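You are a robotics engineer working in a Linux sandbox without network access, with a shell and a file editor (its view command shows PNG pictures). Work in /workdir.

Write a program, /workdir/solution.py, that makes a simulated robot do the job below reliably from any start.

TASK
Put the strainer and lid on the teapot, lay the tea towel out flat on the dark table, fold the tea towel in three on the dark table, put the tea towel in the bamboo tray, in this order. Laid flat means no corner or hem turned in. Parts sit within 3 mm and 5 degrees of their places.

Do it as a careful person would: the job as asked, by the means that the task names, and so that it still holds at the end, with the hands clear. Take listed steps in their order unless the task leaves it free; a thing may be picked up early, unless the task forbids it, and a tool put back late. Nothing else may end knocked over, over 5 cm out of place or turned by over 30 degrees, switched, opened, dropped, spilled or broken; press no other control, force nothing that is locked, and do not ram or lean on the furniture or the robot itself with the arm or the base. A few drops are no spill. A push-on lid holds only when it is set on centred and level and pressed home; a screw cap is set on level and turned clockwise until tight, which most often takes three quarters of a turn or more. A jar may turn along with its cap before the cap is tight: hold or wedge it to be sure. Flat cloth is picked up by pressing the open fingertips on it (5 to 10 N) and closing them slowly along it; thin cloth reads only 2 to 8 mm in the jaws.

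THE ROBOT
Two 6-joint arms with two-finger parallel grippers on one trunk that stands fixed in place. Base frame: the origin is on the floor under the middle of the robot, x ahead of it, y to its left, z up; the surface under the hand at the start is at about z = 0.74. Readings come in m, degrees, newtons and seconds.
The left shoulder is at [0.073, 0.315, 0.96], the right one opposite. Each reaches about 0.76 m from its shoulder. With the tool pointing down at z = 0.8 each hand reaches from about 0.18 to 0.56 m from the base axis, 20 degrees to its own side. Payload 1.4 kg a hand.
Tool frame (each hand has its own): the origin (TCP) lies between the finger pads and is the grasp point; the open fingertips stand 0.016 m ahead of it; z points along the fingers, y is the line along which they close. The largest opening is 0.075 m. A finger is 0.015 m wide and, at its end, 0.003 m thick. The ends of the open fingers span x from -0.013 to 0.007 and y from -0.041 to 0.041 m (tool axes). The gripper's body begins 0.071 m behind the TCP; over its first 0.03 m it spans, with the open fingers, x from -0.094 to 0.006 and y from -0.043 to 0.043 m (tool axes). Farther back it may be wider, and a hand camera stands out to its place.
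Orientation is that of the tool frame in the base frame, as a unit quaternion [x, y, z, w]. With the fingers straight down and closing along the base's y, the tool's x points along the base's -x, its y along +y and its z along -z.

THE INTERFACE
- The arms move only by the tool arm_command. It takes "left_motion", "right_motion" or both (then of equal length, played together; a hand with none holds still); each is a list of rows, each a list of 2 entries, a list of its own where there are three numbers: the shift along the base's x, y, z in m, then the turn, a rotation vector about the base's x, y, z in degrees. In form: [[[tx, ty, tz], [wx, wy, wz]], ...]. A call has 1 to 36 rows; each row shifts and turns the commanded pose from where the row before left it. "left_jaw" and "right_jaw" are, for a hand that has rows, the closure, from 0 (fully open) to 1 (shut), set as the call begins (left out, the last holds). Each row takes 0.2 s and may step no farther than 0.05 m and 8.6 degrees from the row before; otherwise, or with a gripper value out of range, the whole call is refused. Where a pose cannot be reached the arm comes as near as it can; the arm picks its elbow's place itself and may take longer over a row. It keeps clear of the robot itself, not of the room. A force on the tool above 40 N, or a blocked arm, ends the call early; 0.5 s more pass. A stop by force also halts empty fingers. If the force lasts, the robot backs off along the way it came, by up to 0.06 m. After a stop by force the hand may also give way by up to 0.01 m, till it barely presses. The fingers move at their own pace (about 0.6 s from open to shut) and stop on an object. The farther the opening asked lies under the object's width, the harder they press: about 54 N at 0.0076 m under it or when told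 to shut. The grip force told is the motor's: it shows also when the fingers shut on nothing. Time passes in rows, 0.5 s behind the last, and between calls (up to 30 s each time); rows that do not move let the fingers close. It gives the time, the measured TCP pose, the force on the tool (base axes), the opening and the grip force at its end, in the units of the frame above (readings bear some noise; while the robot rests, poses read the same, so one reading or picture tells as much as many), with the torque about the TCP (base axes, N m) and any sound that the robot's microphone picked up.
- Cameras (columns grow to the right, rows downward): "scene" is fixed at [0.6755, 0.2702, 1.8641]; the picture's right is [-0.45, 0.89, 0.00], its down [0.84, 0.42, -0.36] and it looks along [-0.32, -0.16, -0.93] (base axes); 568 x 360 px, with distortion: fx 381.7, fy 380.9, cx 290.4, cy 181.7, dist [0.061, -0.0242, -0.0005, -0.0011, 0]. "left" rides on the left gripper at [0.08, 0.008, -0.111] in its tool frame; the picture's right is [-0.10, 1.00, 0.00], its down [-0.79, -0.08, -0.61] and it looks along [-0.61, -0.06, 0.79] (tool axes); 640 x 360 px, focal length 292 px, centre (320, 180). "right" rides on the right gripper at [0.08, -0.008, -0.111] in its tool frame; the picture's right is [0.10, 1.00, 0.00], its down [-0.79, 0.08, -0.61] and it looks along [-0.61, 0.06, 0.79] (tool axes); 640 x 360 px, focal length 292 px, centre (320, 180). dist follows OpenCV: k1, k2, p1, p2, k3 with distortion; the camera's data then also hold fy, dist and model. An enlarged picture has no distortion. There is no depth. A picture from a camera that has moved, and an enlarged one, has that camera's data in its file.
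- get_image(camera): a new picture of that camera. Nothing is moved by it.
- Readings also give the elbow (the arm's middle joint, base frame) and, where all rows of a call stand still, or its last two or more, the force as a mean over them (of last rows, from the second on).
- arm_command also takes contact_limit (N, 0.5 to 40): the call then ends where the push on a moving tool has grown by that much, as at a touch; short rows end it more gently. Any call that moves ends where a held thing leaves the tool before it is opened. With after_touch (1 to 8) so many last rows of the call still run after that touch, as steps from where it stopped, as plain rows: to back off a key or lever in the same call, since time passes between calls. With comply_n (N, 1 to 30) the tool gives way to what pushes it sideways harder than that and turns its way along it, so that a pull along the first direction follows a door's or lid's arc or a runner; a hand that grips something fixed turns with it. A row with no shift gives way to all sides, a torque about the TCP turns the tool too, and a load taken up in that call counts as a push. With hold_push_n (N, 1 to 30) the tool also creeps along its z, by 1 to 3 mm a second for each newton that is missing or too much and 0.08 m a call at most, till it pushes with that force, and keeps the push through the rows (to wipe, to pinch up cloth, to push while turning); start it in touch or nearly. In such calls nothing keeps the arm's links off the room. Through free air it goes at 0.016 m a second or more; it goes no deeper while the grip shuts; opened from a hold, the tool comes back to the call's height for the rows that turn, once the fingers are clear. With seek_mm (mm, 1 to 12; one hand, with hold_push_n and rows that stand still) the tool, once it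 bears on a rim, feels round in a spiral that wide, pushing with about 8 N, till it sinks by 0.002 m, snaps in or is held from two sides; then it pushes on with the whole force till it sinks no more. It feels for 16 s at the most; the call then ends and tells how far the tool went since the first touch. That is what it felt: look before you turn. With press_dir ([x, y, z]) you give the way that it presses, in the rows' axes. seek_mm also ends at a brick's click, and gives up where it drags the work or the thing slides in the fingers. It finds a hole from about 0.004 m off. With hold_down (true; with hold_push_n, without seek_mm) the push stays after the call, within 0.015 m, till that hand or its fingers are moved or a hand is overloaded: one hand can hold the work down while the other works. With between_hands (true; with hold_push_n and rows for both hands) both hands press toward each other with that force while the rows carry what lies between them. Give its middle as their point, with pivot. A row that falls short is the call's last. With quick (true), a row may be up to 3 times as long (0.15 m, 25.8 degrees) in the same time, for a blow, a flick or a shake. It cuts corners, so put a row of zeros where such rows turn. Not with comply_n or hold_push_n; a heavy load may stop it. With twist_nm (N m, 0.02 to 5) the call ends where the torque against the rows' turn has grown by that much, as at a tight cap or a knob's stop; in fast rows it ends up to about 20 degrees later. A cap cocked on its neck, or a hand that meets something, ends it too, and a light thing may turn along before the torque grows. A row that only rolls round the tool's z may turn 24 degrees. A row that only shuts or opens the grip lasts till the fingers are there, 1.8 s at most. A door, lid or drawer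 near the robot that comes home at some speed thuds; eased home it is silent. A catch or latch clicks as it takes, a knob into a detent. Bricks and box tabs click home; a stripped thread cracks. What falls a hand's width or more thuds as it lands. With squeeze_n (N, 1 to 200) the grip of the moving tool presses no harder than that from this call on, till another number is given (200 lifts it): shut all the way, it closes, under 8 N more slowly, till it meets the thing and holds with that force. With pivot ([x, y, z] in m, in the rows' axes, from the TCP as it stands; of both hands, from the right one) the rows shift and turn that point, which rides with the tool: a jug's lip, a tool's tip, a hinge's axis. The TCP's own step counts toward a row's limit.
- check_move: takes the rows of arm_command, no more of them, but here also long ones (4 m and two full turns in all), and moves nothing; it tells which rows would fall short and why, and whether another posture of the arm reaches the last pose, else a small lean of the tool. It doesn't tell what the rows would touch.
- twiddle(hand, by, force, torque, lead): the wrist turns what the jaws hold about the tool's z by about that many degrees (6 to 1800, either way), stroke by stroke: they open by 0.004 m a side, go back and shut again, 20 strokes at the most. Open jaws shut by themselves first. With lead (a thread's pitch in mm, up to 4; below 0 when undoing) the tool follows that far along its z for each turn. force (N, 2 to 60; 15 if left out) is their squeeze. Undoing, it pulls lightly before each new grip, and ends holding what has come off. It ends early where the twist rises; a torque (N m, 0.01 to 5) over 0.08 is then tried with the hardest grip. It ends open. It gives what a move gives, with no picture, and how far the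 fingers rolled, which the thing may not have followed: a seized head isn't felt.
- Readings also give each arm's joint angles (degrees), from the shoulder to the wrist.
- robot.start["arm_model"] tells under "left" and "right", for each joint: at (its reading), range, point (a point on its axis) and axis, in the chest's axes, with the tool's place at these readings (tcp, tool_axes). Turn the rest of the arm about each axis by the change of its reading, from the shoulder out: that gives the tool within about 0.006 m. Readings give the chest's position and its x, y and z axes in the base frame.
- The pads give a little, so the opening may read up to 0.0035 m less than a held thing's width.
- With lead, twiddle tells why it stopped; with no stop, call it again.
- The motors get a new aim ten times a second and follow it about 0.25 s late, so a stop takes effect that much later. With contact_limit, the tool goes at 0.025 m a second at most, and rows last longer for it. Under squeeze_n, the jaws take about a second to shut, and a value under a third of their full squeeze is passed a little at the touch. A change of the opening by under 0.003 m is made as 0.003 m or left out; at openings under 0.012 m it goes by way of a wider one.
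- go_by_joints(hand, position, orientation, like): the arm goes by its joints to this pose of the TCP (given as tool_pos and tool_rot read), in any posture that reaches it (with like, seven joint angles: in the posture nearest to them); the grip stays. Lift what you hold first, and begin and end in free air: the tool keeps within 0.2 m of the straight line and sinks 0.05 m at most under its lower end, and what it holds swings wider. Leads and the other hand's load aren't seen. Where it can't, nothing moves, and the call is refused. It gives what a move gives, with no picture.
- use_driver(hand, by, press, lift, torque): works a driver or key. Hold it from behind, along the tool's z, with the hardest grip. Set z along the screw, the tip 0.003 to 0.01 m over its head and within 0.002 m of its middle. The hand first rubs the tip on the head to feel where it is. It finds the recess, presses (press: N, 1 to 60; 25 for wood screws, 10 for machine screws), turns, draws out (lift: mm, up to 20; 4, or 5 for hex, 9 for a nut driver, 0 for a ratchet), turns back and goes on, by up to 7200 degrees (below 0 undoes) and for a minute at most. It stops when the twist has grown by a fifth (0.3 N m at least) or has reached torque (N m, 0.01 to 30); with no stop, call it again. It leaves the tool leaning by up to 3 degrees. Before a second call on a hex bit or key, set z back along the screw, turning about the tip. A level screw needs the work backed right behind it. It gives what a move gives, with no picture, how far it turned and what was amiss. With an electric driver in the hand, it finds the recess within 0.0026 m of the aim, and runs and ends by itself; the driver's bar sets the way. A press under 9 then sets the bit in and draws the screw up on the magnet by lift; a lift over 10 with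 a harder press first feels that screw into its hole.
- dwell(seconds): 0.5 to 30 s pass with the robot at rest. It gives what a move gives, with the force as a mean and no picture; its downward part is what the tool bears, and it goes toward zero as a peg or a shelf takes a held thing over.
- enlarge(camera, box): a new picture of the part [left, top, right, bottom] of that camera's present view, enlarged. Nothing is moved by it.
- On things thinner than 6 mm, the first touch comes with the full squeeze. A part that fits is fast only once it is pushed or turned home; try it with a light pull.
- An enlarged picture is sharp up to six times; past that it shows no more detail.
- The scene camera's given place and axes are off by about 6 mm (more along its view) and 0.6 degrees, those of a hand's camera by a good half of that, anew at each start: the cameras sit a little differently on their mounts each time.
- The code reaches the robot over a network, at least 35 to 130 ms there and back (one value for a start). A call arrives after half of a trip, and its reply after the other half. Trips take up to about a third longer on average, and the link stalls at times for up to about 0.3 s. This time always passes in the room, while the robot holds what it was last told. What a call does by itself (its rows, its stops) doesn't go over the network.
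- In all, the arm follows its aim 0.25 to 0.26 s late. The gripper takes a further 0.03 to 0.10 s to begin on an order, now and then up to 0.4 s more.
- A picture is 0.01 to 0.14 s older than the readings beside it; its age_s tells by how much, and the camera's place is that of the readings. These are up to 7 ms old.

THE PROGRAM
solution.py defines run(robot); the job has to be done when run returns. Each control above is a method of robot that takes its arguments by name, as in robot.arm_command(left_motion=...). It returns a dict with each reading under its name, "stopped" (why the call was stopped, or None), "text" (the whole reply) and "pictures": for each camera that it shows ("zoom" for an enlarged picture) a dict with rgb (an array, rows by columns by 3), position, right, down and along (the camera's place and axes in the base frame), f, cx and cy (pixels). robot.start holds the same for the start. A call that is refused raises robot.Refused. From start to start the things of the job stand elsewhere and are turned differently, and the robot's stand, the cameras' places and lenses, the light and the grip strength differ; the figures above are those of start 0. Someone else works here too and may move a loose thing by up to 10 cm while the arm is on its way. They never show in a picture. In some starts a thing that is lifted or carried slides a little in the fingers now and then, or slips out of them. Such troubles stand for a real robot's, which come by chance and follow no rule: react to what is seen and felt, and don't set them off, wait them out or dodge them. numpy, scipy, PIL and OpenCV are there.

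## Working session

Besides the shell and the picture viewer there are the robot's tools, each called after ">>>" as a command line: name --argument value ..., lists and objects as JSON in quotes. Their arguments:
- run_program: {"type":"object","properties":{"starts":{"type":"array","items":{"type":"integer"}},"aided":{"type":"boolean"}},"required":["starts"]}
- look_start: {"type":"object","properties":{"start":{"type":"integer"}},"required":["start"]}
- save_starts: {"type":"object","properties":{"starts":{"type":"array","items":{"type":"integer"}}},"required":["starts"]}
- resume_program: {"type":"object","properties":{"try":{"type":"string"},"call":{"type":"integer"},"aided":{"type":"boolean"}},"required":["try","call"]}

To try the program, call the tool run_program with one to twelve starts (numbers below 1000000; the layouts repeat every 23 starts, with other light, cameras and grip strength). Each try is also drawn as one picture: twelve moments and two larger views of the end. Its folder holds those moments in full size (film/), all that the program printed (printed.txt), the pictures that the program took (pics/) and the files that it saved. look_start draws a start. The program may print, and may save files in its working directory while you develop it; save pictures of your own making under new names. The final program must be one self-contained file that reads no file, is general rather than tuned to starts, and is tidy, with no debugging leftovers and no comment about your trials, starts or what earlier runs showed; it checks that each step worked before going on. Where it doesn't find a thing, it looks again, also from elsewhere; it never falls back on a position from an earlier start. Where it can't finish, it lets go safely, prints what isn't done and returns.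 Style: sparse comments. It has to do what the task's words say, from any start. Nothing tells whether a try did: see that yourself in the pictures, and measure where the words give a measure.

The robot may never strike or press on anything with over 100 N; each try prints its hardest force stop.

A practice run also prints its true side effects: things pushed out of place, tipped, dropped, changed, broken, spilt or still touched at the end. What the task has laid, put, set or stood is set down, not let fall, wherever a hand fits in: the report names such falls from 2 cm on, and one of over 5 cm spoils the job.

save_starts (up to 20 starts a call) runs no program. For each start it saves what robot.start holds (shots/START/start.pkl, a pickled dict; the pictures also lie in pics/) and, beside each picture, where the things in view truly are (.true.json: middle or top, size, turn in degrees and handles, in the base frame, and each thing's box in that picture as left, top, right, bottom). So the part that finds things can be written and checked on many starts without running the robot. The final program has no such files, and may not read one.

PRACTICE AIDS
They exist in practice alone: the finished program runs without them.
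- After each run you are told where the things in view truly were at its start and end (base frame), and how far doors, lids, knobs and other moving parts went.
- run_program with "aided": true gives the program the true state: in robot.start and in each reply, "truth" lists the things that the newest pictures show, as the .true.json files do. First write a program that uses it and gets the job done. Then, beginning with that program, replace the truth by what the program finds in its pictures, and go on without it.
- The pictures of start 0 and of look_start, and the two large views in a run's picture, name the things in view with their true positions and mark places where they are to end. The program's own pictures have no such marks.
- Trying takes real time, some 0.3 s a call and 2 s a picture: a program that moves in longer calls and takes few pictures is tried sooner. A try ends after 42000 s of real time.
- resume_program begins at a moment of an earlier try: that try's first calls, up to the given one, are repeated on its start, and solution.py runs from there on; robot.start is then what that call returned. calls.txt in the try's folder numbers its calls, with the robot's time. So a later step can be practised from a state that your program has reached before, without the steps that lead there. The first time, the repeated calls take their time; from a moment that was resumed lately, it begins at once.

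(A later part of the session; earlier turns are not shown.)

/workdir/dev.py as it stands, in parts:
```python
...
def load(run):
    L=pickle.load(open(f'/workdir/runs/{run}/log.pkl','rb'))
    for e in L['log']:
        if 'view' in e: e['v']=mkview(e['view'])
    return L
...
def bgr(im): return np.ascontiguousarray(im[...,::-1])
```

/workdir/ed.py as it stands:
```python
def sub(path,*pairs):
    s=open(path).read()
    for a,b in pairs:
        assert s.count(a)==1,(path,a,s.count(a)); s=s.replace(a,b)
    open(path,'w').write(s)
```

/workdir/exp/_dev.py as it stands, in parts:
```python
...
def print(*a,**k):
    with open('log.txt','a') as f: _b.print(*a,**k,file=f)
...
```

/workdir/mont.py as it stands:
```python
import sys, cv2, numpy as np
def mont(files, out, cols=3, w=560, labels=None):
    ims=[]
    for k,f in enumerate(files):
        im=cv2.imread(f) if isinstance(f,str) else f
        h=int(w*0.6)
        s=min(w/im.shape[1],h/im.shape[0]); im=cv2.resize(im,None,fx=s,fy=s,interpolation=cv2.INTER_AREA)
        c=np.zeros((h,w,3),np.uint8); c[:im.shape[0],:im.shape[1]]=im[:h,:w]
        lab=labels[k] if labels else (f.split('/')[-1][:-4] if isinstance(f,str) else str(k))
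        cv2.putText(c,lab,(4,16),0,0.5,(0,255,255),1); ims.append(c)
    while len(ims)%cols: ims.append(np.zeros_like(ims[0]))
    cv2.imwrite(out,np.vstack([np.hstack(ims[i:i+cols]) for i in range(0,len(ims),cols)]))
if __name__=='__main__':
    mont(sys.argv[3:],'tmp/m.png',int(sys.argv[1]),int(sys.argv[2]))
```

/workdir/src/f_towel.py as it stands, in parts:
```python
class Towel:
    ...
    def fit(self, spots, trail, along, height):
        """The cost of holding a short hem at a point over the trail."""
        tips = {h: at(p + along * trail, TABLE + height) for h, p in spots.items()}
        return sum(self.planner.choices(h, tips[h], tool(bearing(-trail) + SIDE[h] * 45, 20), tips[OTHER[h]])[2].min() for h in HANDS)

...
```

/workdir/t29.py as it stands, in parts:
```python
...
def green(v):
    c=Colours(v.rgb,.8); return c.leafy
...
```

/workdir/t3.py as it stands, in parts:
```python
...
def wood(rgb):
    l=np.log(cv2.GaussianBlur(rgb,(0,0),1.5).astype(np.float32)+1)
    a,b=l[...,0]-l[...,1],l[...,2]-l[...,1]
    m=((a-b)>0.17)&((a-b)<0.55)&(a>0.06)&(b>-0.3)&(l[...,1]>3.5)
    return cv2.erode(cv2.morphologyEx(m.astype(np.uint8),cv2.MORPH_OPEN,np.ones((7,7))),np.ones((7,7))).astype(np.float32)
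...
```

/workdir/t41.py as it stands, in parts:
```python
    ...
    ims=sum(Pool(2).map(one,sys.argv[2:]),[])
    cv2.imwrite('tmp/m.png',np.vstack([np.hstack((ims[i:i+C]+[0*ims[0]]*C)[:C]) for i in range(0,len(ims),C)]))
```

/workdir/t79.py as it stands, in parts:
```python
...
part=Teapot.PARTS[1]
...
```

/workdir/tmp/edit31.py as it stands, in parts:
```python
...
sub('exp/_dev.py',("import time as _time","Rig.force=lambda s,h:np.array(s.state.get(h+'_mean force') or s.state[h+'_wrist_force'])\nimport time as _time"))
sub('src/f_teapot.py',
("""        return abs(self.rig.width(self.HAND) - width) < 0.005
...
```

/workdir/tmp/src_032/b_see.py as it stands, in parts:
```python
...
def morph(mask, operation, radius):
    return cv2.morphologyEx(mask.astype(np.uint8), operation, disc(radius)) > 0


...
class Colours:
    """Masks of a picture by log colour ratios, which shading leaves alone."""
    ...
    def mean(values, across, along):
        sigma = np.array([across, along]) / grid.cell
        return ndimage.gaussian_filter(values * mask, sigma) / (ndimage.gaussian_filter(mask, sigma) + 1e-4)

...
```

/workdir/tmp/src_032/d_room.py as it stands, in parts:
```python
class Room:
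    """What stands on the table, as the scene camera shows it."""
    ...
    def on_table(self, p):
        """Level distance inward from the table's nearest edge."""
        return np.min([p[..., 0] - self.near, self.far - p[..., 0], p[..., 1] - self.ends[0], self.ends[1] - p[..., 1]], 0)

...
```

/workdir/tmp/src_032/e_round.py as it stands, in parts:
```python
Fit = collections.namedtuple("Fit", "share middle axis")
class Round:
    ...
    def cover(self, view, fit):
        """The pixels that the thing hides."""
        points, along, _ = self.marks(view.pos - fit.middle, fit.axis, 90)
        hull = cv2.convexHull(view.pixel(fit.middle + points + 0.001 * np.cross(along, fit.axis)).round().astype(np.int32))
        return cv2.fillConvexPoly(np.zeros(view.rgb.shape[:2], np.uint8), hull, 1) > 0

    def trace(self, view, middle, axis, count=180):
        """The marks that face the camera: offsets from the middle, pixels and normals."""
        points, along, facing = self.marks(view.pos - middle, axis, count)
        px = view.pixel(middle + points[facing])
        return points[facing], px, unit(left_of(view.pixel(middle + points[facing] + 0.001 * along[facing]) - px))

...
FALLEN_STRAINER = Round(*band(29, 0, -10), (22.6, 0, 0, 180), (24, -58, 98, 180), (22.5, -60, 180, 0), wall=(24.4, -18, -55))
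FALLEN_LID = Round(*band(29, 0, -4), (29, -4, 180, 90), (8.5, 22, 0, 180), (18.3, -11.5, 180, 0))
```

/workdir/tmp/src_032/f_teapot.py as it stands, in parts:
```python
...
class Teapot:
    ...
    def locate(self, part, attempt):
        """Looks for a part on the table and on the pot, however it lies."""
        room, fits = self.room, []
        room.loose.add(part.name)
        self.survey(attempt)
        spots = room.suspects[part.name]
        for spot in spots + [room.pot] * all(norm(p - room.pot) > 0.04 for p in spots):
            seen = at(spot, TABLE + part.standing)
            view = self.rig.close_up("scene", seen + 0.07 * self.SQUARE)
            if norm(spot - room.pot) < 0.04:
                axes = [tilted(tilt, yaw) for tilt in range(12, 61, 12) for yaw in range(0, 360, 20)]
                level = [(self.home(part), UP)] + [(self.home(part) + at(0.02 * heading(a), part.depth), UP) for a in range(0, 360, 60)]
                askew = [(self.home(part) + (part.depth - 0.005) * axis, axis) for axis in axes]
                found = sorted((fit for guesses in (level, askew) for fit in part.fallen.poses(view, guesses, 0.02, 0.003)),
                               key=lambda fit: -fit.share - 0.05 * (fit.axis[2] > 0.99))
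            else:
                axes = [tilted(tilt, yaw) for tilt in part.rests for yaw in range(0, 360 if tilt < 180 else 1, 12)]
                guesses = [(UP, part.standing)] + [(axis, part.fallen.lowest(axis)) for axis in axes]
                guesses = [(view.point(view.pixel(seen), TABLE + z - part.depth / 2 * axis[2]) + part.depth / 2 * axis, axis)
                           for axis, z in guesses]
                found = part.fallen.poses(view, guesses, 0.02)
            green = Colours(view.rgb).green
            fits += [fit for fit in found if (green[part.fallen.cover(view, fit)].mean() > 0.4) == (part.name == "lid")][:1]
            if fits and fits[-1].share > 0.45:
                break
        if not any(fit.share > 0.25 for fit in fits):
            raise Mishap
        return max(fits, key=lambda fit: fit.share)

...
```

```bash
cd /workdir; cat src/e_round.py; cat dev.py; ls runs/032_start337/ runs/032_start337/film; ls runs/032_start337/pics | head -30
```

```text
Fit = collections.namedtuple("Fit", "share middle axis")


class Round:
    """A round thing, known by its circular edges and the outline of its wall.

    Each edge has a radius and a height in mm, and shows when a face of the first slope is turned to the camera and one
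    of the second slope is turned away. The wall has a radius and two heights.
    """

    def __init__(self, *edges, wall=None):
        self.edges, self.wall = np.array(edges) * [0.001, 0.001, 1, 1], wall and np.array(wall) / 1000

    @staticmethod
    def frame(axis):
        a = unit(np.cross(axis, [0.6, 0.8, 0.01]))
        return np.array([a, np.cross(axis, a)])

    def lowest(self, axis):
        """How far the thing reaches below its middle."""
        return (self.edges[:, 0] * norm(axis[:2]) - self.edges[:, 1] * axis[2]).max()

    def marks(self, eye, axis, count):
        """Points on the edges, the tangents there, and which of them show."""
        out = heading(np.arange(count) * 360 / count) @ self.frame(axis)
        radius, height, *slopes = self.edges.T[..., None, None]
        points = out * radius + axis * height
        front, back = (dot(out * np.sin(s) + axis * np.cos(s), unit(eye - points)) for s in np.radians(slopes))
        marks = points.reshape(-1, 3), np.tile(np.cross(axis, out), (len(points), 1)), ((front > 0.04) & (back < 0)).ravel()
        if self.wall is None or abs(unit(eye) @ axis) > 0.85:
            return marks
        rays = eye - axis * (eye @ axis)
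        sine = self.wall[0] / norm(rays)
        points = np.array([self.wall[0] * (side * np.cross(axis, unit(rays)) * np.sqrt(1 - sine ** 2) + unit(rays) * sine) + axis * height
                           for side in (1, -1) for height in np.linspace(*self.wall[1:], count // 4)])
        return [np.concatenate(pair) for pair in zip(marks, (points, 0 * points + axis, np.ones(len(points), bool)))]

    def cover(self, view, fit):
        """The pixels that the thing hides."""
        points, along, _ = self.marks(view.pos - fit.middle, fit.axis, 90)
        hull = cv2.convexHull(view.pixel(fit.middle + points + 0.001 * np.cross(along, fit.axis)).round().astype(np.int32))
        return cv2.fillConvexPoly(np.zeros(view.rgb.shape[:2], np.uint8), hull, 1) > 0

    def trace(self, view, middle, axis, count=180):
        """The marks that face the camera: offsets from the middle, pixels and normals."""
        points, along, facing = self.marks(view.pos - middle, axis, count)
        px = view.pixel(middle + points[facing])
        return points[facing], px, unit(left_of(view.pixel(middle + points[facing] + 0.001 * along[facing]) - px))

    @staticmethod
    def slopes(view, sigma):
        """The gradients of brightness and colour, as complex numbers, relative to the brightness round about."""
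        r, g, b = blur(view.rgb, sigma).transpose(2, 0, 1)
        rises = [np.dot([1j, 1], np.stack(np.gradient(c), -2)) for c in (g, 2 * (r - b), 3 * g - 1.5 * (r + b))]
        return np.array(rises) * sigma / (blur(g, 8) + 8)

    def search(self, view, guesses, reach, rise, shown):
        """A few poses near the guessed ones where many edges of the picture run along the marks."""
        slopes = self.slopes(view, max(1.2, 0.0005 * view.f[0] / norm(guesses[0][0] - view.pos)))
        edges = np.pad((slopes ** 2).sum(0) / ((abs(slopes) ** 2).sum(0) + 0.04 ** 2) * shown, 1)
        span = np.arange(-reach, reach + 1e-4, 0.001)
        shifts = np.array(list(itertools.product(span, span, np.arange(-rise, rise + 1e-4, 0.001))))
        fits = []
        for middle, axis in guesses:
            points, _, normal = self.trace(view, middle, axis, 48)
            px = np.clip(view.pixel(middle + points + shifts[:, None]) + 1.5, 0, np.array(edges.shape[::-1]) - 1).astype(int)
            score = (edges[px[..., 1], px[..., 0]] @ (normal @ [1, -1j]) ** 2).real / np.sqrt(len(points) + 1)
            for _ in range(max(1, 4 // len(guesses))):
                best = shifts[score.argmax()]
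                fits.append(Fit(score.max(), middle + best, axis))
                score[norm(shifts - best) < 0.0025] = -1
        return sorted(fits, key=lambda fit: -fit.share)[:8]

    def refine(self, view, slopes, shown, start, axis, height, play):
        """Fits the marks to the nearest edges; the share is that of the marks which were met."""
        scale, frame = view.f[0] / norm(start - view.pos), self.frame(axis)
        steps = np.linspace(-2, 2, 41)

        def read(image, px):
            return ndimage.map_coordinates(image, [px[..., 1], px[..., 0]], order=1)

        def gaps(v):
            px = view.pixel(start + v[:3] / 1000 + points @ turn(v[3:] @ frame).T)
            return dot(px - found, normal)[used] / max(scale * 0.0002, 0.5)

        def residual(v):
            gap = gaps(v)
            return np.r_[gap / (1 + gap ** 2) ** 0.35, (start[2] + v[2] / 1000 - height) / 0.003, v[3:] / play]

        v = np.zeros(5)
        for width in [0.0016, 0.0012] * (play > 5) + [0.0008, 0.0006, 0.0004, 0.0003]:
            tilt = turn(v[3:] @ frame)
            points, px, normal = self.trace(view, start + v[:3] / 1000, tilt @ axis)
            points, visible = points @ tilt, read(shown, px) > 0.99
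            line = px[:, None] + normal[:, None] * steps[:, None] * max(width * scale, 1)
            rise = norm(np.stack([(read(s, line) * (normal @ [1, -1j])[:, None]).real for s in slopes], -1))
            peak = np.pad((rise[:, 1:-1] > rise[:, :-2]) & (rise[:, 1:-1] >= rise[:, 2:]), ((0, 0), (1, 1)))
            worth = peak * np.sqrt(rise) * (rise > 0.012) * np.exp(-steps ** 2 / 2)
            found, used = line[np.arange(len(px)), worth.argmax(1)], visible & worth.any(1)
            v = optimize.least_squares(residual, v, max_nfev=15).x
        return Fit(np.exp(-gaps(v) ** 2 / 2).sum() / max(visible.sum(), 55), start + v[:3] / 1000, turn(v[3:] @ frame) @ axis)

    def find(self, view, middle, axis=UP, reach=0.008, play=0.4, hidden=False, least=0.38):
        """The best fit near a guess, whose axis may be off by about play degrees; None if the thing isn't there."""
        shown = np.pad(np.ones(np.array(view.rgb.shape[:2]) - 6), 3) * np.logical_not(hidden)
        slopes = self.slopes(view, 1.2)
        starts = [middle] + [fit.middle for fit in self.search(view, [(middle, axis)], reach, 0.005, shown)]
        fit = max((self.refine(view, slopes, shown, start, axis, middle[2], play) for start in starts), key=lambda f: f.share)
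        return fit if fit.share > least else None

    def poses(self, view, guesses, reach, rise=0.0):
        """Fits near any of many guessed poses (middle, axis), the best first."""
        shown = np.pad(np.ones(np.array(view.rgb.shape[:2]) - 6), 3)
        slopes = self.slopes(view, 1.2)
        fits = [self.refine(view, slopes, shown, middle, axis, middle[2], 6)
                for _, middle, axis in self.search(view, guesses, reach, rise, shown)]
        return sorted(fits, key=lambda fit: -fit.share)


def band(radius, top, bottom):
    """The edges of a short cylinder, seen from any side."""
    return (radius, top, 0, 180), (radius, top, 90, 0), (radius, bottom, 90, 180), (radius, bottom, 90, 0)


SIDE_EDGES = (41.5, -16.2, 38, 51), (48.1, -24.4, 49, 80), (51.7, -45.3, 78, 100)
FLANGE_EDGES = (29, 0, 0, 180), (22.6, 0, 0, 180), (21.4, -1.2, -45, 180), (29, -10, 92, 180)
BELLY = Round(*SIDE_EDGES)
POT = Round(*SIDE_EDGES, (27.5, 0, 0, 180), (26, -1.3, -45, 180))
FLANGE = Round(*FLANGE_EDGES)
STRAINER = Round(*FLANGE_EDGES, (24.2, -57.2, 102, 180))
LID = Round((29, 0, 0, 180), (29, -4, 92, 180))
FALLEN_STRAINER = Round(*band(29, 0, -10), (22.6, 0, 0, 180), (24, -58, 98, 180), (22.5, -60, 180, 0), wall=(24.4, -18, -55))
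FALLEN_LID = Round(*band(29, 0, -4), (29, -4, 180, 90), (8.5, 22, 0, 180), (18.3, -11.5, 180, 0))
import glob,pickle,sys,json,time
for _p in sorted(glob.glob('/workdir/src/*.py')):
    exec(compile(open(_p).read(),_p,'exec'))
from mont import mont
np.set_printoptions(precision=4, suppress=True, linewidth=200)
def mkview(d):
    v=View.__new__(View); v.__dict__.update(d); return v
def load(run):
    L=pickle.load(open(f'/workdir/runs/{run}/log.pkl','rb'))
    for e in L['log']:
        if 'view' in e: e['v']=mkview(e['view'])
    return L
def pic(path):
    d=json.load(open(path[:-4]+'.json')); d['rgb']=cv2.imread(path)[...,::-1]; return View(d)
def bgr(im): return np.ascontiguousarray(im[...,::-1])
runs/032_start337/:
calls.txt
film
film.png
log.pkl
log.txt
moves.txt
pics
printed.txt
solution.py

runs/032_start337/film:
00_0s.png
01_40s.png
02_73s.png
03_117s.png
04_169s.png
05_214s.png
06_300s.png
07_367s.png
08_432s.png
09_515s.png
10_573s.png
11_644s.png
000_left.json
000_left.png
000_right.json
000_right.png
000_scene.json
000_scene.png
002_scene.json
002_scene.png
003_zoom.json
003_zoom.png
004_zoom.json
004_zoom.png
005_zoom.json
005_zoom.png
006_zoom.json
006_zoom.png
007_zoom.json
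007_zoom.png
008_zoom.json
008_zoom.png
010_left.json
010_left.png
011_right.json
011_right.png
014_left.json
014_left.png
015_right.json
015_right.png
017_left.json
017_left.png
```

```bash
cd /workdir; cat > t85.py <<'E'
from dev import *
L=load(sys.argv[1]); ims=[]
for e in [e for e in L['log'] if e['tag']=='poses'][:8]:
    im=bgr(e['v'].rgb).copy(); R=FALLEN_LID if e['lid'] else FALLEN_STRAINER
    f=Fit(*e['fits'][0]); _,px,_=R.trace(e['v'],f.middle,f.axis)
    for p in px[::3]: cv2.circle(im,tuple(int(x) for x in p),1,(0,0,255),-1)
    cv2.putText(im,'%.2f %s'%(f.share,f.middle.round(2)),(5,20),0,.6,(0,255,255),2)
    n=f'tmp/p{len(ims)}.png'; cv2.imwrite(n,im); ims.append(n)
ims.append(f'runs/{sys.argv[1]}/film/01_40s.png') if len(sys.argv)>2 else 0
mont(ims,'tmp/m.png',3,520)
E
python3 t85.py 032_start337 x; cut -c1-200 runs/032_start337/moves.txt | sed -n 8,24p
```

```text
24 t=27 n=3 | l tip=[0.319 0.124 0.795] lag=[0. 1. 2.] z=[ 0.3 -0.4 -0.9] F=[-0.  0.  0.] w=56.2/26 
25 t=30 n=13 | l tip=[0.438 0.101 0.891] lag=[171. -35. -10.] z=[ 0.4 -0.3 -0.9] F=[-2.  0. -1.] w=8.1/0 STOP stopped in row 7 (left hand): the held thing left the tool; the commanded pose is now the 
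26 t=34 n=16 | l tip=[0.186 0.536 0.972] lag=[ 1.  2. -2.] z=[ 0.  0. -1.] F=[-2. -7. -4.] w=0.0/23 
38 t=59 n=18 | l tip=[0.765 0.5   0.856] lag=[ -1.   3. -45.] z=[ 0.9 -0.2 -0.5] F=[-7. -2.  1.] w=75.1/0  !!left hand out of reach, approached as far as the arm can: row 17 (row 17: the arm is stretc
39 t=64 n=19 | l tip=[0.168 0.642 0.963] lag=[4. 0. 7.] z=[ 0. -0. -1.] F=[-1. -9. -3.] w=75.1/0 | r tip=[ 0.172 -0.642  0.971] lag=[ 0. -0. -1.] z=[-0. -0. -1.] F=[ 2. -8.  3.] w=75.1/0 
44 t=73 n=27 | l tip=[0.769 0.509 0.855] lag=[  1.   0. -50.] z=[ 0.8 -0.1 -0.6] F=[-14.  -7.   2.] w=75.1/0  !!left hand out of reach, approached as far as the arm can: row 24 (row 24: joint 6 at its
45 t=78 n=19 | l tip=[0.169 0.64  0.955] lag=[ 2.  3. 14.] z=[-0.  0. -1.] F=[ -2. -11.  -4.] w=75.1/0 
53 t=99 n=11 | l tip=[0.289 0.343 0.967] lag=[-2. -4.  2.] z=[-0. -0. -1.] F=[-1. -0. -2.] w=75.1/0 | r tip=[ 0.284 -0.341  0.969] lag=[2. 2. 1.] z=[-0.  0. -1.] F=[-4. -1. -3.] w=75.1/0 
65 t=124 n=15 | l tip=[0.772 0.495 0.833] lag=[  1.   3. -20.] z=[ 0.8  0.  -0.5] F=[-5. -1.  1.] w=75.1/0  !!left hand out of reach, approached as far as the arm can: row 15 (row 15: the arm is stret
68 t=128 n=6 | l tip=[0.787 0.48  0.819] lag=[ 2.  2. -5.] z=[ 0.9 -0.1 -0.5] F=[-7. -2.  2.] w=75.1/0  !!left hand out of reach, approached as far as the arm can: row 5 (row 5: the arm is stretched; 
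71 t=129 n=5 | l tip=[0.764 0.471 0.757] lag=[20.  8.  7.] z=[ 0.8 -0.1 -0.6] F=[-10.  -4.  -2.] w=75.1/0  !!left hand out of reach, approached as far as the arm can: row 1 (row 1: the arm is stretche
72 t=130 n=2 | l tip=[0.781 0.478 0.801] lag=[  4.   2. -36.] z=[ 0.9 -0.1 -0.5] F=[-14.  -6.   3.] w=75.1/0  !!left hand out of reach, approached as far as the arm can: row 1 (row 1: the arm is stret
73 t=132 n=3 | l tip=[0.767 0.472 0.771] lag=[13.  5. 30.] z=[ 0.8 -0.1 -0.5] F=[-15.  -5.  -1.] w=44.8/0 STOP stopped in row 1 (left hand): the force on the tool passed its limit at 40 N (the reading
74 t=133 n=2 | l tip=[0.766 0.472 0.769] lag=[0. 0. 2.] z=[ 0.8 -0.1 -0.5] F=[ 8.  3. -3.] w=69.9/0 
75 t=134 n=2 | l tip=[0.775 0.474 0.829] lag=[ -7.  -2. -20.] z=[ 0.8 -0.1 -0.5] F=[-9. -4.  2.] w=69.9/0 
76 t=139 n=18 | l tip=[0.193 0.549 0.982] lag=[ -5. -10. -12.] z=[ 0.  0. -1.] F=[2. 4. 4.] w=69.9/0 | r tip=[ 0.188 -0.537  0.969] lag=[ 0. -1.  0.] z=[-0. -0. -1.] F=[-0.  2. -1.] w=75.1/0 
88 t=164 n=18 | l tip=[0.753 0.519 0.845] lag=[  2.   8. -43.] z=[ 0.8 -0.1 -0.5] F=[ 7.  2. -1.] w=74.8/0  !!left hand out of reach, approached as far as the arm can: row 17 (row 17: the arm is stret
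```

View /workdir/tmp/m.png

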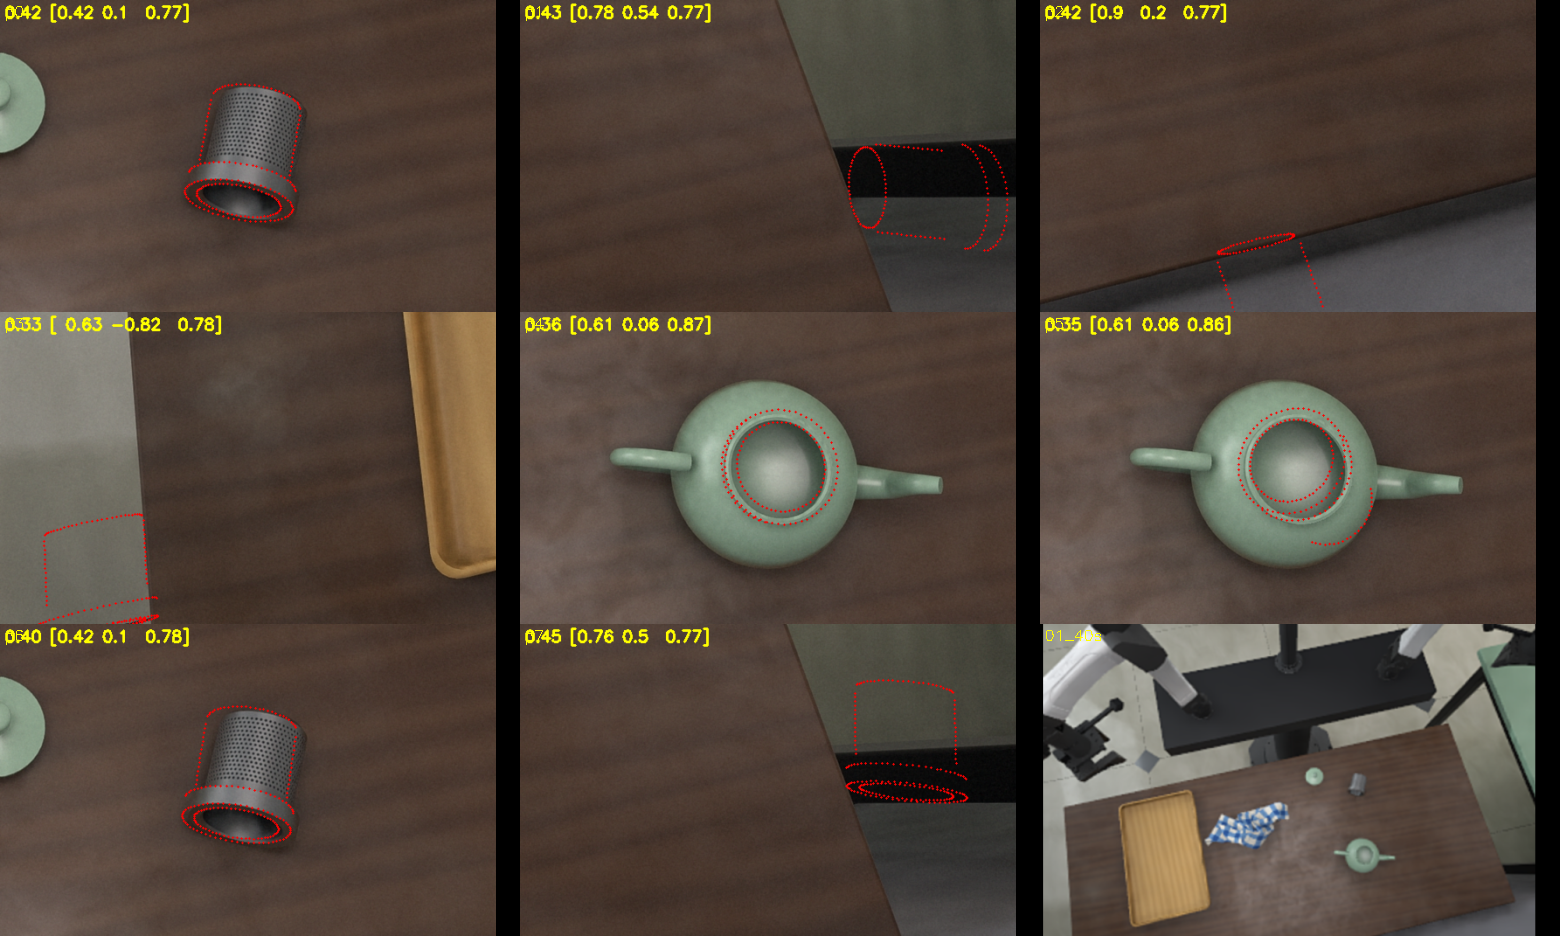

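```bash
cd /workdir; cat > t86.py <<'E'
from dev import *
L=load('032_start337'); room=Room(); room.__dict__.update([e for e in L['log'] if e['tag']=='look'][0]['room'])
print(room.near,room.far,room.ends)
for e in [e for e in L['log'] if e['tag']=='poses']:
    f=Fit(*e['fits'][0]); c=FALLEN_STRAINER.cover(e['v'],f); band=morph(c,cv2.MORPH_DILATE,15)&~c
    print(round(f.share,2),f.middle.round(2),round(room.on_table(f.middle-.025*f.axis),3),Colours(e['v'].rgb).wood[band].mean().round(2))
E
python3 t86.py; sed -n 1,40p src/b_see.py; cat t57.py; grep -h "LOOK.*faults=[0-9]" runs/032_start*/log.txt | wc -l; for s in runs/032_start*; do echo $s; grep -h "LOOK.*faults=[0-9]" $s/log.txt | sed 's/real=[0-9]* call=[0-9]* //'; done
```

```text
0.244 0.844 [-0.818  0.484]
0.42 [0.42 0.1  0.77] 0.149 1.0
0.43 [0.78 0.54 0.77] -0.035 0.16
0.42 [0.9  0.2  0.77] -0.029 0.46
0.33 [ 0.63 -0.82  0.78] -0.008 0.39
0.36 [0.61 0.06 0.87] 0.234 0.0
0.35 [0.61 0.06 0.86] 0.227 0.15
0.4 [0.42 0.1  0.78] 0.15 0.99
0.45 [0.76 0.5  0.77] -0.026 0.1
0.44 [0.42 0.1  0.78] 0.15 1.0
0.46 [0.76 0.51 0.76] -0.032 0.08
0.43 [0.42 0.1  0.77] 0.15 1.0
0.43 [0.78 0.54 0.77] -0.036 0.16
0.44 [0.89 0.23 0.77] -0.026 0.43
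0.37 [0.66 0.54 0.77] -0.035 0.16


def blur(image, sigma):
    return cv2.GaussianBlur(np.asarray(image, np.float32), (0, 0), sigma)


def disc(radius):
    return cv2.getStructuringElement(cv2.MORPH_ELLIPSE, (2 * radius + 1,) * 2)


def morph(mask, operation, radius):
    return cv2.morphologyEx(mask.astype(np.uint8), operation, disc(radius)) > 0


def blobs(mask, least=1):
    """The connected parts of a mask, largest first."""
    _, labels, stats, _ = cv2.connectedComponentsWithStats(mask.astype(np.uint8))
    order = 1 + np.argsort(-stats[1:, cv2.CC_STAT_AREA])
    return [labels == k for k in order[:12] if stats[k, cv2.CC_STAT_AREA] >= least]


class Colours:
    """Masks of a picture by log colour ratios, which shading leaves alone."""

    def __init__(self, rgb, sigma=1.0):
        r, self.light, b = np.log(blur(rgb, sigma) + 1).transpose(2, 0, 1)
        self.warm, self.leafy = r - b, self.light - (r + b) / 2
        lit = self.light > 3.2
        self.blue = lit & (self.warm < -0.27) & (self.leafy > -0.07) & (self.light > 3.7)
        self.green = lit & (self.leafy > 0.075) & (abs(self.warm) < 0.2)
        self.bamboo = lit & (self.warm > 0.5) & (self.leafy > 0.06)
        self.wood = lit & (self.warm > 0.13) & (self.leafy < 0.03)


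FINGERS = np.s_[205:235, np.r_[212:228, 412:428]]


def balance(view, on_hand):
    """Gains that undo a camera's colour cast, judged by the open fingers or by the table."""
    colours = Colours(view.rgb, 0.7)
# scores of the options: python3 t57.py RUN start.look ...
from dev import *
for a in sys.argv[2:]:
    s,i=a.split('.'); L=load(f'{sys.argv[1]}_start{s}'); start=dict(L['start']); start['pictures']={}
    class R: pass
    r=R(); r.start=start; rig=Rig(r); e=[e for e in L['log'] if e['tag']=='look'][int(i)]
    room=Room(); room.__dict__.update(e['room']); T=Towel(rig,room,Planner(rig,room)); v=e['v']
    c=v.point(np.array(v.rgb.shape[1::-1])/2,TABLE)[:2]; sh=Shape(v,Grid(c-.33,c+.33,.001))
    print(a,'near',round(room.near,3),'pot',room.pot.round(2),'tray',room.tray[0].round(2),room.tray[1].round(2),list(room.parts))
    for w,p in sorted(T.options(sh),key=lambda o:-o[0])[:5]:
        print('   %.2f'%w,[(h[0],c.tip.round(2),round(float(c.trust),2),c.flat,round(float(T.access(h,c.tip+.015*c.inward)),1)) for h,c in p.items()],'grip %.1f'%T.planner.grips({h:T.ways(p,h)[0] for h in p})[1])
19
runs/032_start322
runs/032_start323
LOOK 13 t=580 area=0.120 box=[0.415 0.299] faults=1 ready
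runs/032_start325
LOOK 3 t=185 area=0.119 box=[0.418 0.301] faults=2 ready
LOOK 5 t=253 area=0.122 box=[0.42  0.302] faults=2 ready
LOOK 7 t=335 area=0.123 box=[0.419 0.304] faults=1 ready
LOOK 9 t=402 area=0.123 box=[0.421 0.303] faults=2 ready
LOOK 11 t=477 area=0.123 box=[0.42  0.304] faults=2 ready
LOOK 13 t=551 area=0.122 box=[0.419 0.303] faults=2 ready
runs/032_start326
LOOK 5 t=252 area=0.118 box=[0.415 0.299] faults=1 ready
LOOK 7 t=334 area=0.116 box=[0.419 0.298] faults=2 ready
runs/032_start334
LOOK 7 t=337 area=0.120 box=[0.426 0.3  ] faults=2 ready
LOOK 9 t=408 area=0.122 box=[0.425 0.3  ] faults=2 ready
LOOK 10 t=446 area=0.120 box=[0.424 0.302] faults=2 ready
runs/032_start337
LOOK 6 t=488 area=0.122 box=[0.421 0.301] faults=1 ready
runs/032_start351
LOOK 3 t=175 area=0.119 box=[0.419 0.295] faults=1 ready
LOOK 5 t=251 area=0.120 box=[0.412 0.299] faults=1 ready
LOOK 15 t=586 area=0.114 box=[0.408 0.296] faults=1 ready
runs/032_start353
runs/032_start356
runs/032_start362
runs/032_start365
LOOK 5 t=282 area=0.114 box=[0.425 0.296] faults=1 
LOOK 14 t=622 area=0.125 box=[0.434 0.31 ] faults=1 
runs/032_start366
LOOK 5 t=252 area=0.120 box=[0.416 0.299] faults=1 ready
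```

```bash
cd /workdir; python3 - <<'E'
from ed import sub
sub('src/f_teapot.py',
("""            fits += [fit for fit in found if (green[part.fallen.cover(view, fit)].mean() > 0.4) == (part.name == "lid")][:1]
            if fits and fits[-1].share > 0.45:
""","""            fits += [fit for fit in found if room.on_table(fit.middle - part.depth / 2 * fit.axis) > 0
                     and (green[part.fallen.cover(view, fit)].mean() > 0.4) == (part.name == "lid")][:1]
            if fits and fits[-1].share > 0.38:
"""))
E
cat t62.py; python3 t62.py 032 325.5 325.7 325.9 325.11 325.13 351.3 351.5 323.13
```

```text
# zoom on the four corners of chosen looks: python3 t62.py RUN start.look ...
from t60 import *
run=sys.argv[1]; rows=[]; W=int(os.environ.get('W',200))
for w in sys.argv[2:]:
    s,i=w.split('.'); e=[e for e in load(f'{run}_start{s}')['log'] if e['tag']=='look'][int(i)]; v=e['v']; t=e['truth']; ims=[]
    for k,c in enumerate(t['own_corners']):
        c=np.array(c); mid=np.mean(t['own_corners'],0); p=c[:2]+.015*unit(mid[:2]-c[:2])
        G=Grid(p-.06,p+.06,.12/W); im=np.ascontiguousarray(bgr(v.sample(v.rgb,G.points(0.743)))[::-1,::-1]); im=cv2.resize(im,(W,W))
        cv2.putText(im,f"{w} c{k} z{(c[2]-.74)*1000:.0f}" if len(c)>2 else f"{w} c{k}",(3,14),0,0.5,(0,255,255),1); ims.append(im)
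    rows.append(np.hstack(ims))
rows+=[rows[0]*0]*(len(rows)%2)
cv2.imwrite('tmp/m.png',np.vstack([np.hstack(rows[k:k+2]) for k in range(0,len(rows),2)]))
```

View /workdir/tmp/m.png

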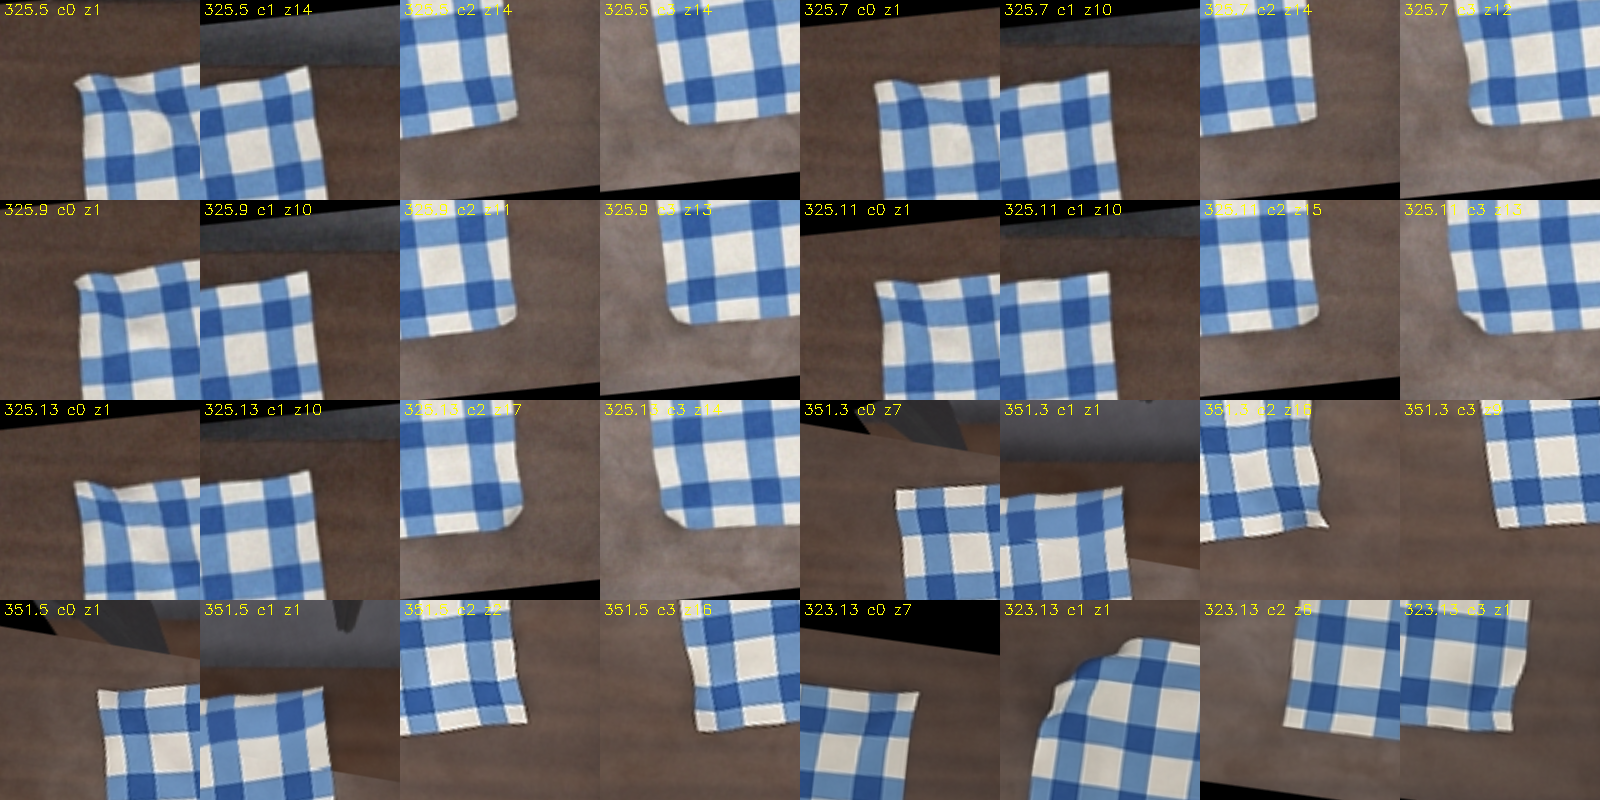

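```bash
cd /workdir; python3 t62.py 032 325.3 326.5 326.7 334.7 334.9 334.10 337.6 351.15 365.14 366.5; grep -h -A3 "VARIANT smooth" runs/021_start*/log.txt | cut -c1-160 | head -30; grep -n -A22 "def smooth" runs/021_start276/solution.py
```

```text
(no output)
```

View /workdir/tmp/m.png

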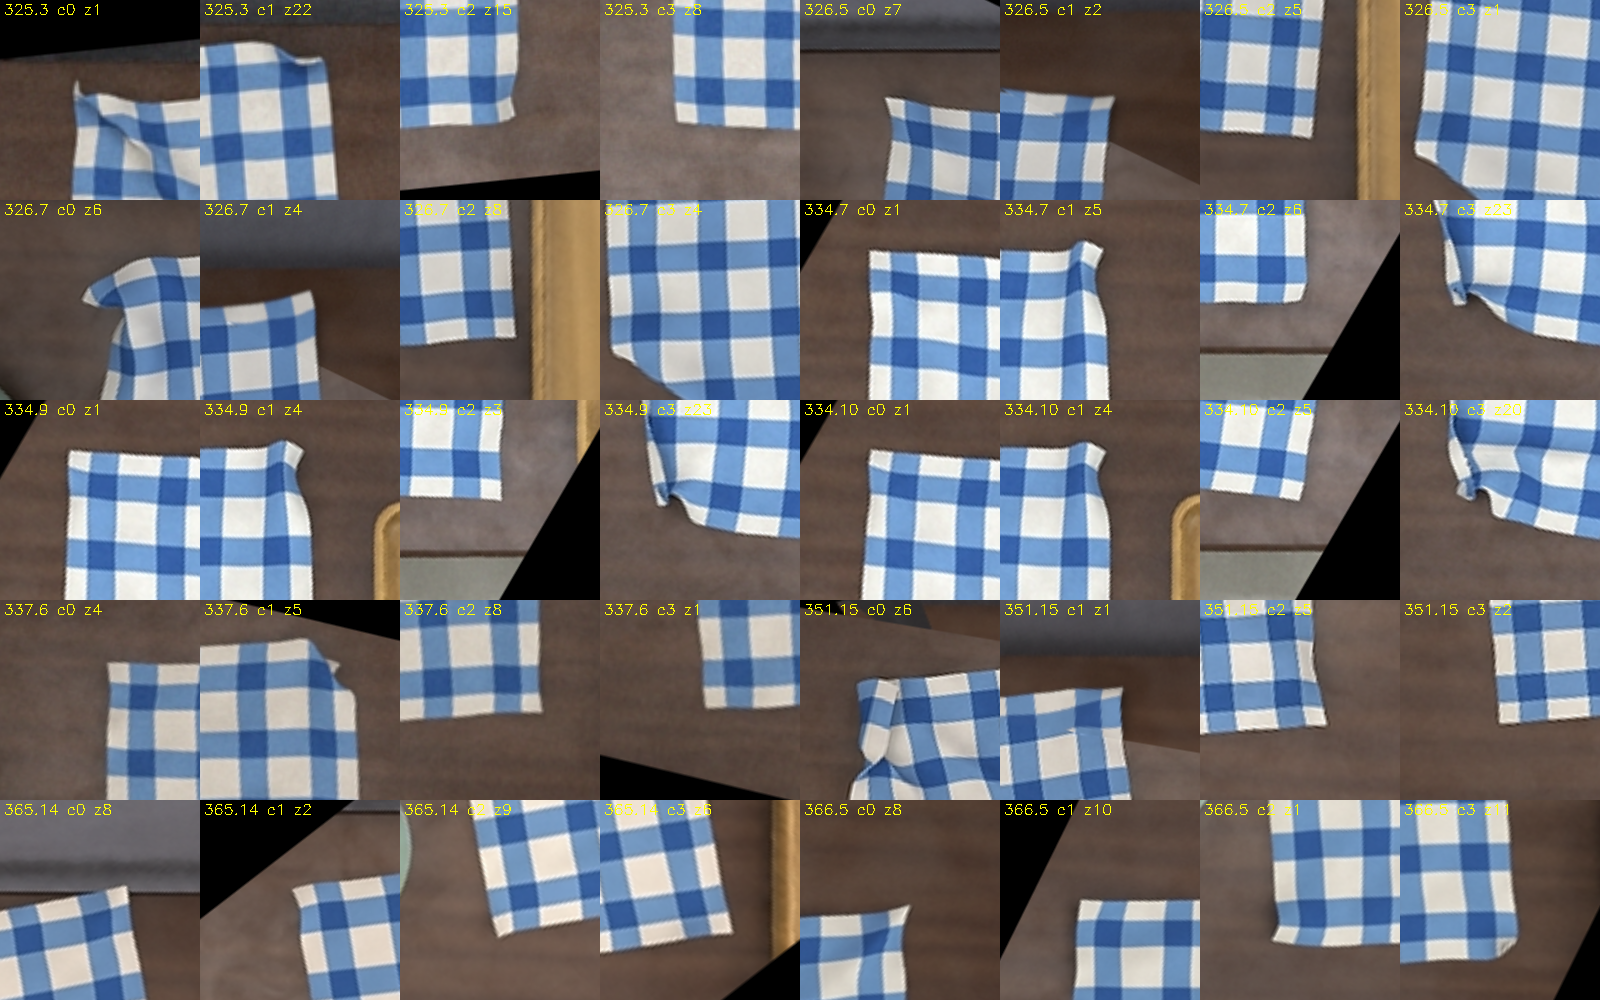

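```bash
cd /workdir; cat t77.py; python3 t77.py 032 326.4 326.5 326.6 326.7 326.8 326.9 334.6 334.7 334.8 334.9 334.10 334.11
```

```text
# larger views of chosen looks with corners found: python3 t77.py RUN start.look ...
from sheet import *
W=int(os.environ.get('W',380)); C=int(os.environ.get('C',5)); ims=[]; cache={}
for a in sys.argv[2:]:
    run=sys.argv[1]
    if ':' in a: run,a=a.split(':')
    s,i=a.split('.')
    if (run,s) not in cache: cache={(run,s):[e for e in load(f'{run}_start{s}')['log'] if e['tag']=='look']}
    e=cache[run,s][int(i)]; v=e['v']; c=v.point(np.array(v.rgb.shape[1::-1])/2,TABLE)[:2]; S=Shape(v,Grid(c-.33,c+.33,.001)); c=(S.hull.min(0)+S.hull.max(0))/2
    G=Grid(c-[.19,.29],c+[.19,.29],.58/W); im=bgr(v.sample(v.rgb,G.points(0.743))).copy(); ix=lambda p:tuple(int(round(x)) for x in G.index(p)[::-1])
    K=S.corners
    for k in K: cv2.circle(im,ix(k.tip),7,(0,255,0) if k.flat else (0,165,255),1)
    for p in e['truth']['own_corners']: cv2.drawMarker(im,ix(np.array(p)),(255,0,255),cv2.MARKER_CROSS,5)
    for h,k in e.get('pick',{}).items(): cv2.circle(im,ix(k[0]+k[1]*0.015),12,(0,0,255),2)
    im=np.ascontiguousarray(im[::-1,::-1]); P=max(itertools.combinations(K,2),key=lambda p:norm(p[0].tip-p[1].tip),default=None)
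    cv2.putText(im,f"{a} a{S.area:.3f} c{c.round(2)} d{norm(P[0].tip-P[1].tip):.2f} top{S.top_side(*sorted(P,key=lambda c:-c.tip[1]))}" if P else a,(3,14),0,0.45,(0,255,255),1); ims.append(cv2.resize(im,(W,int(W*.655))))
cv2.imwrite('tmp/m.png',np.vstack([np.hstack((ims[i:i+C]+[0*ims[0]]*C)[:C]) for i in range(0,len(ims),C)]))
```

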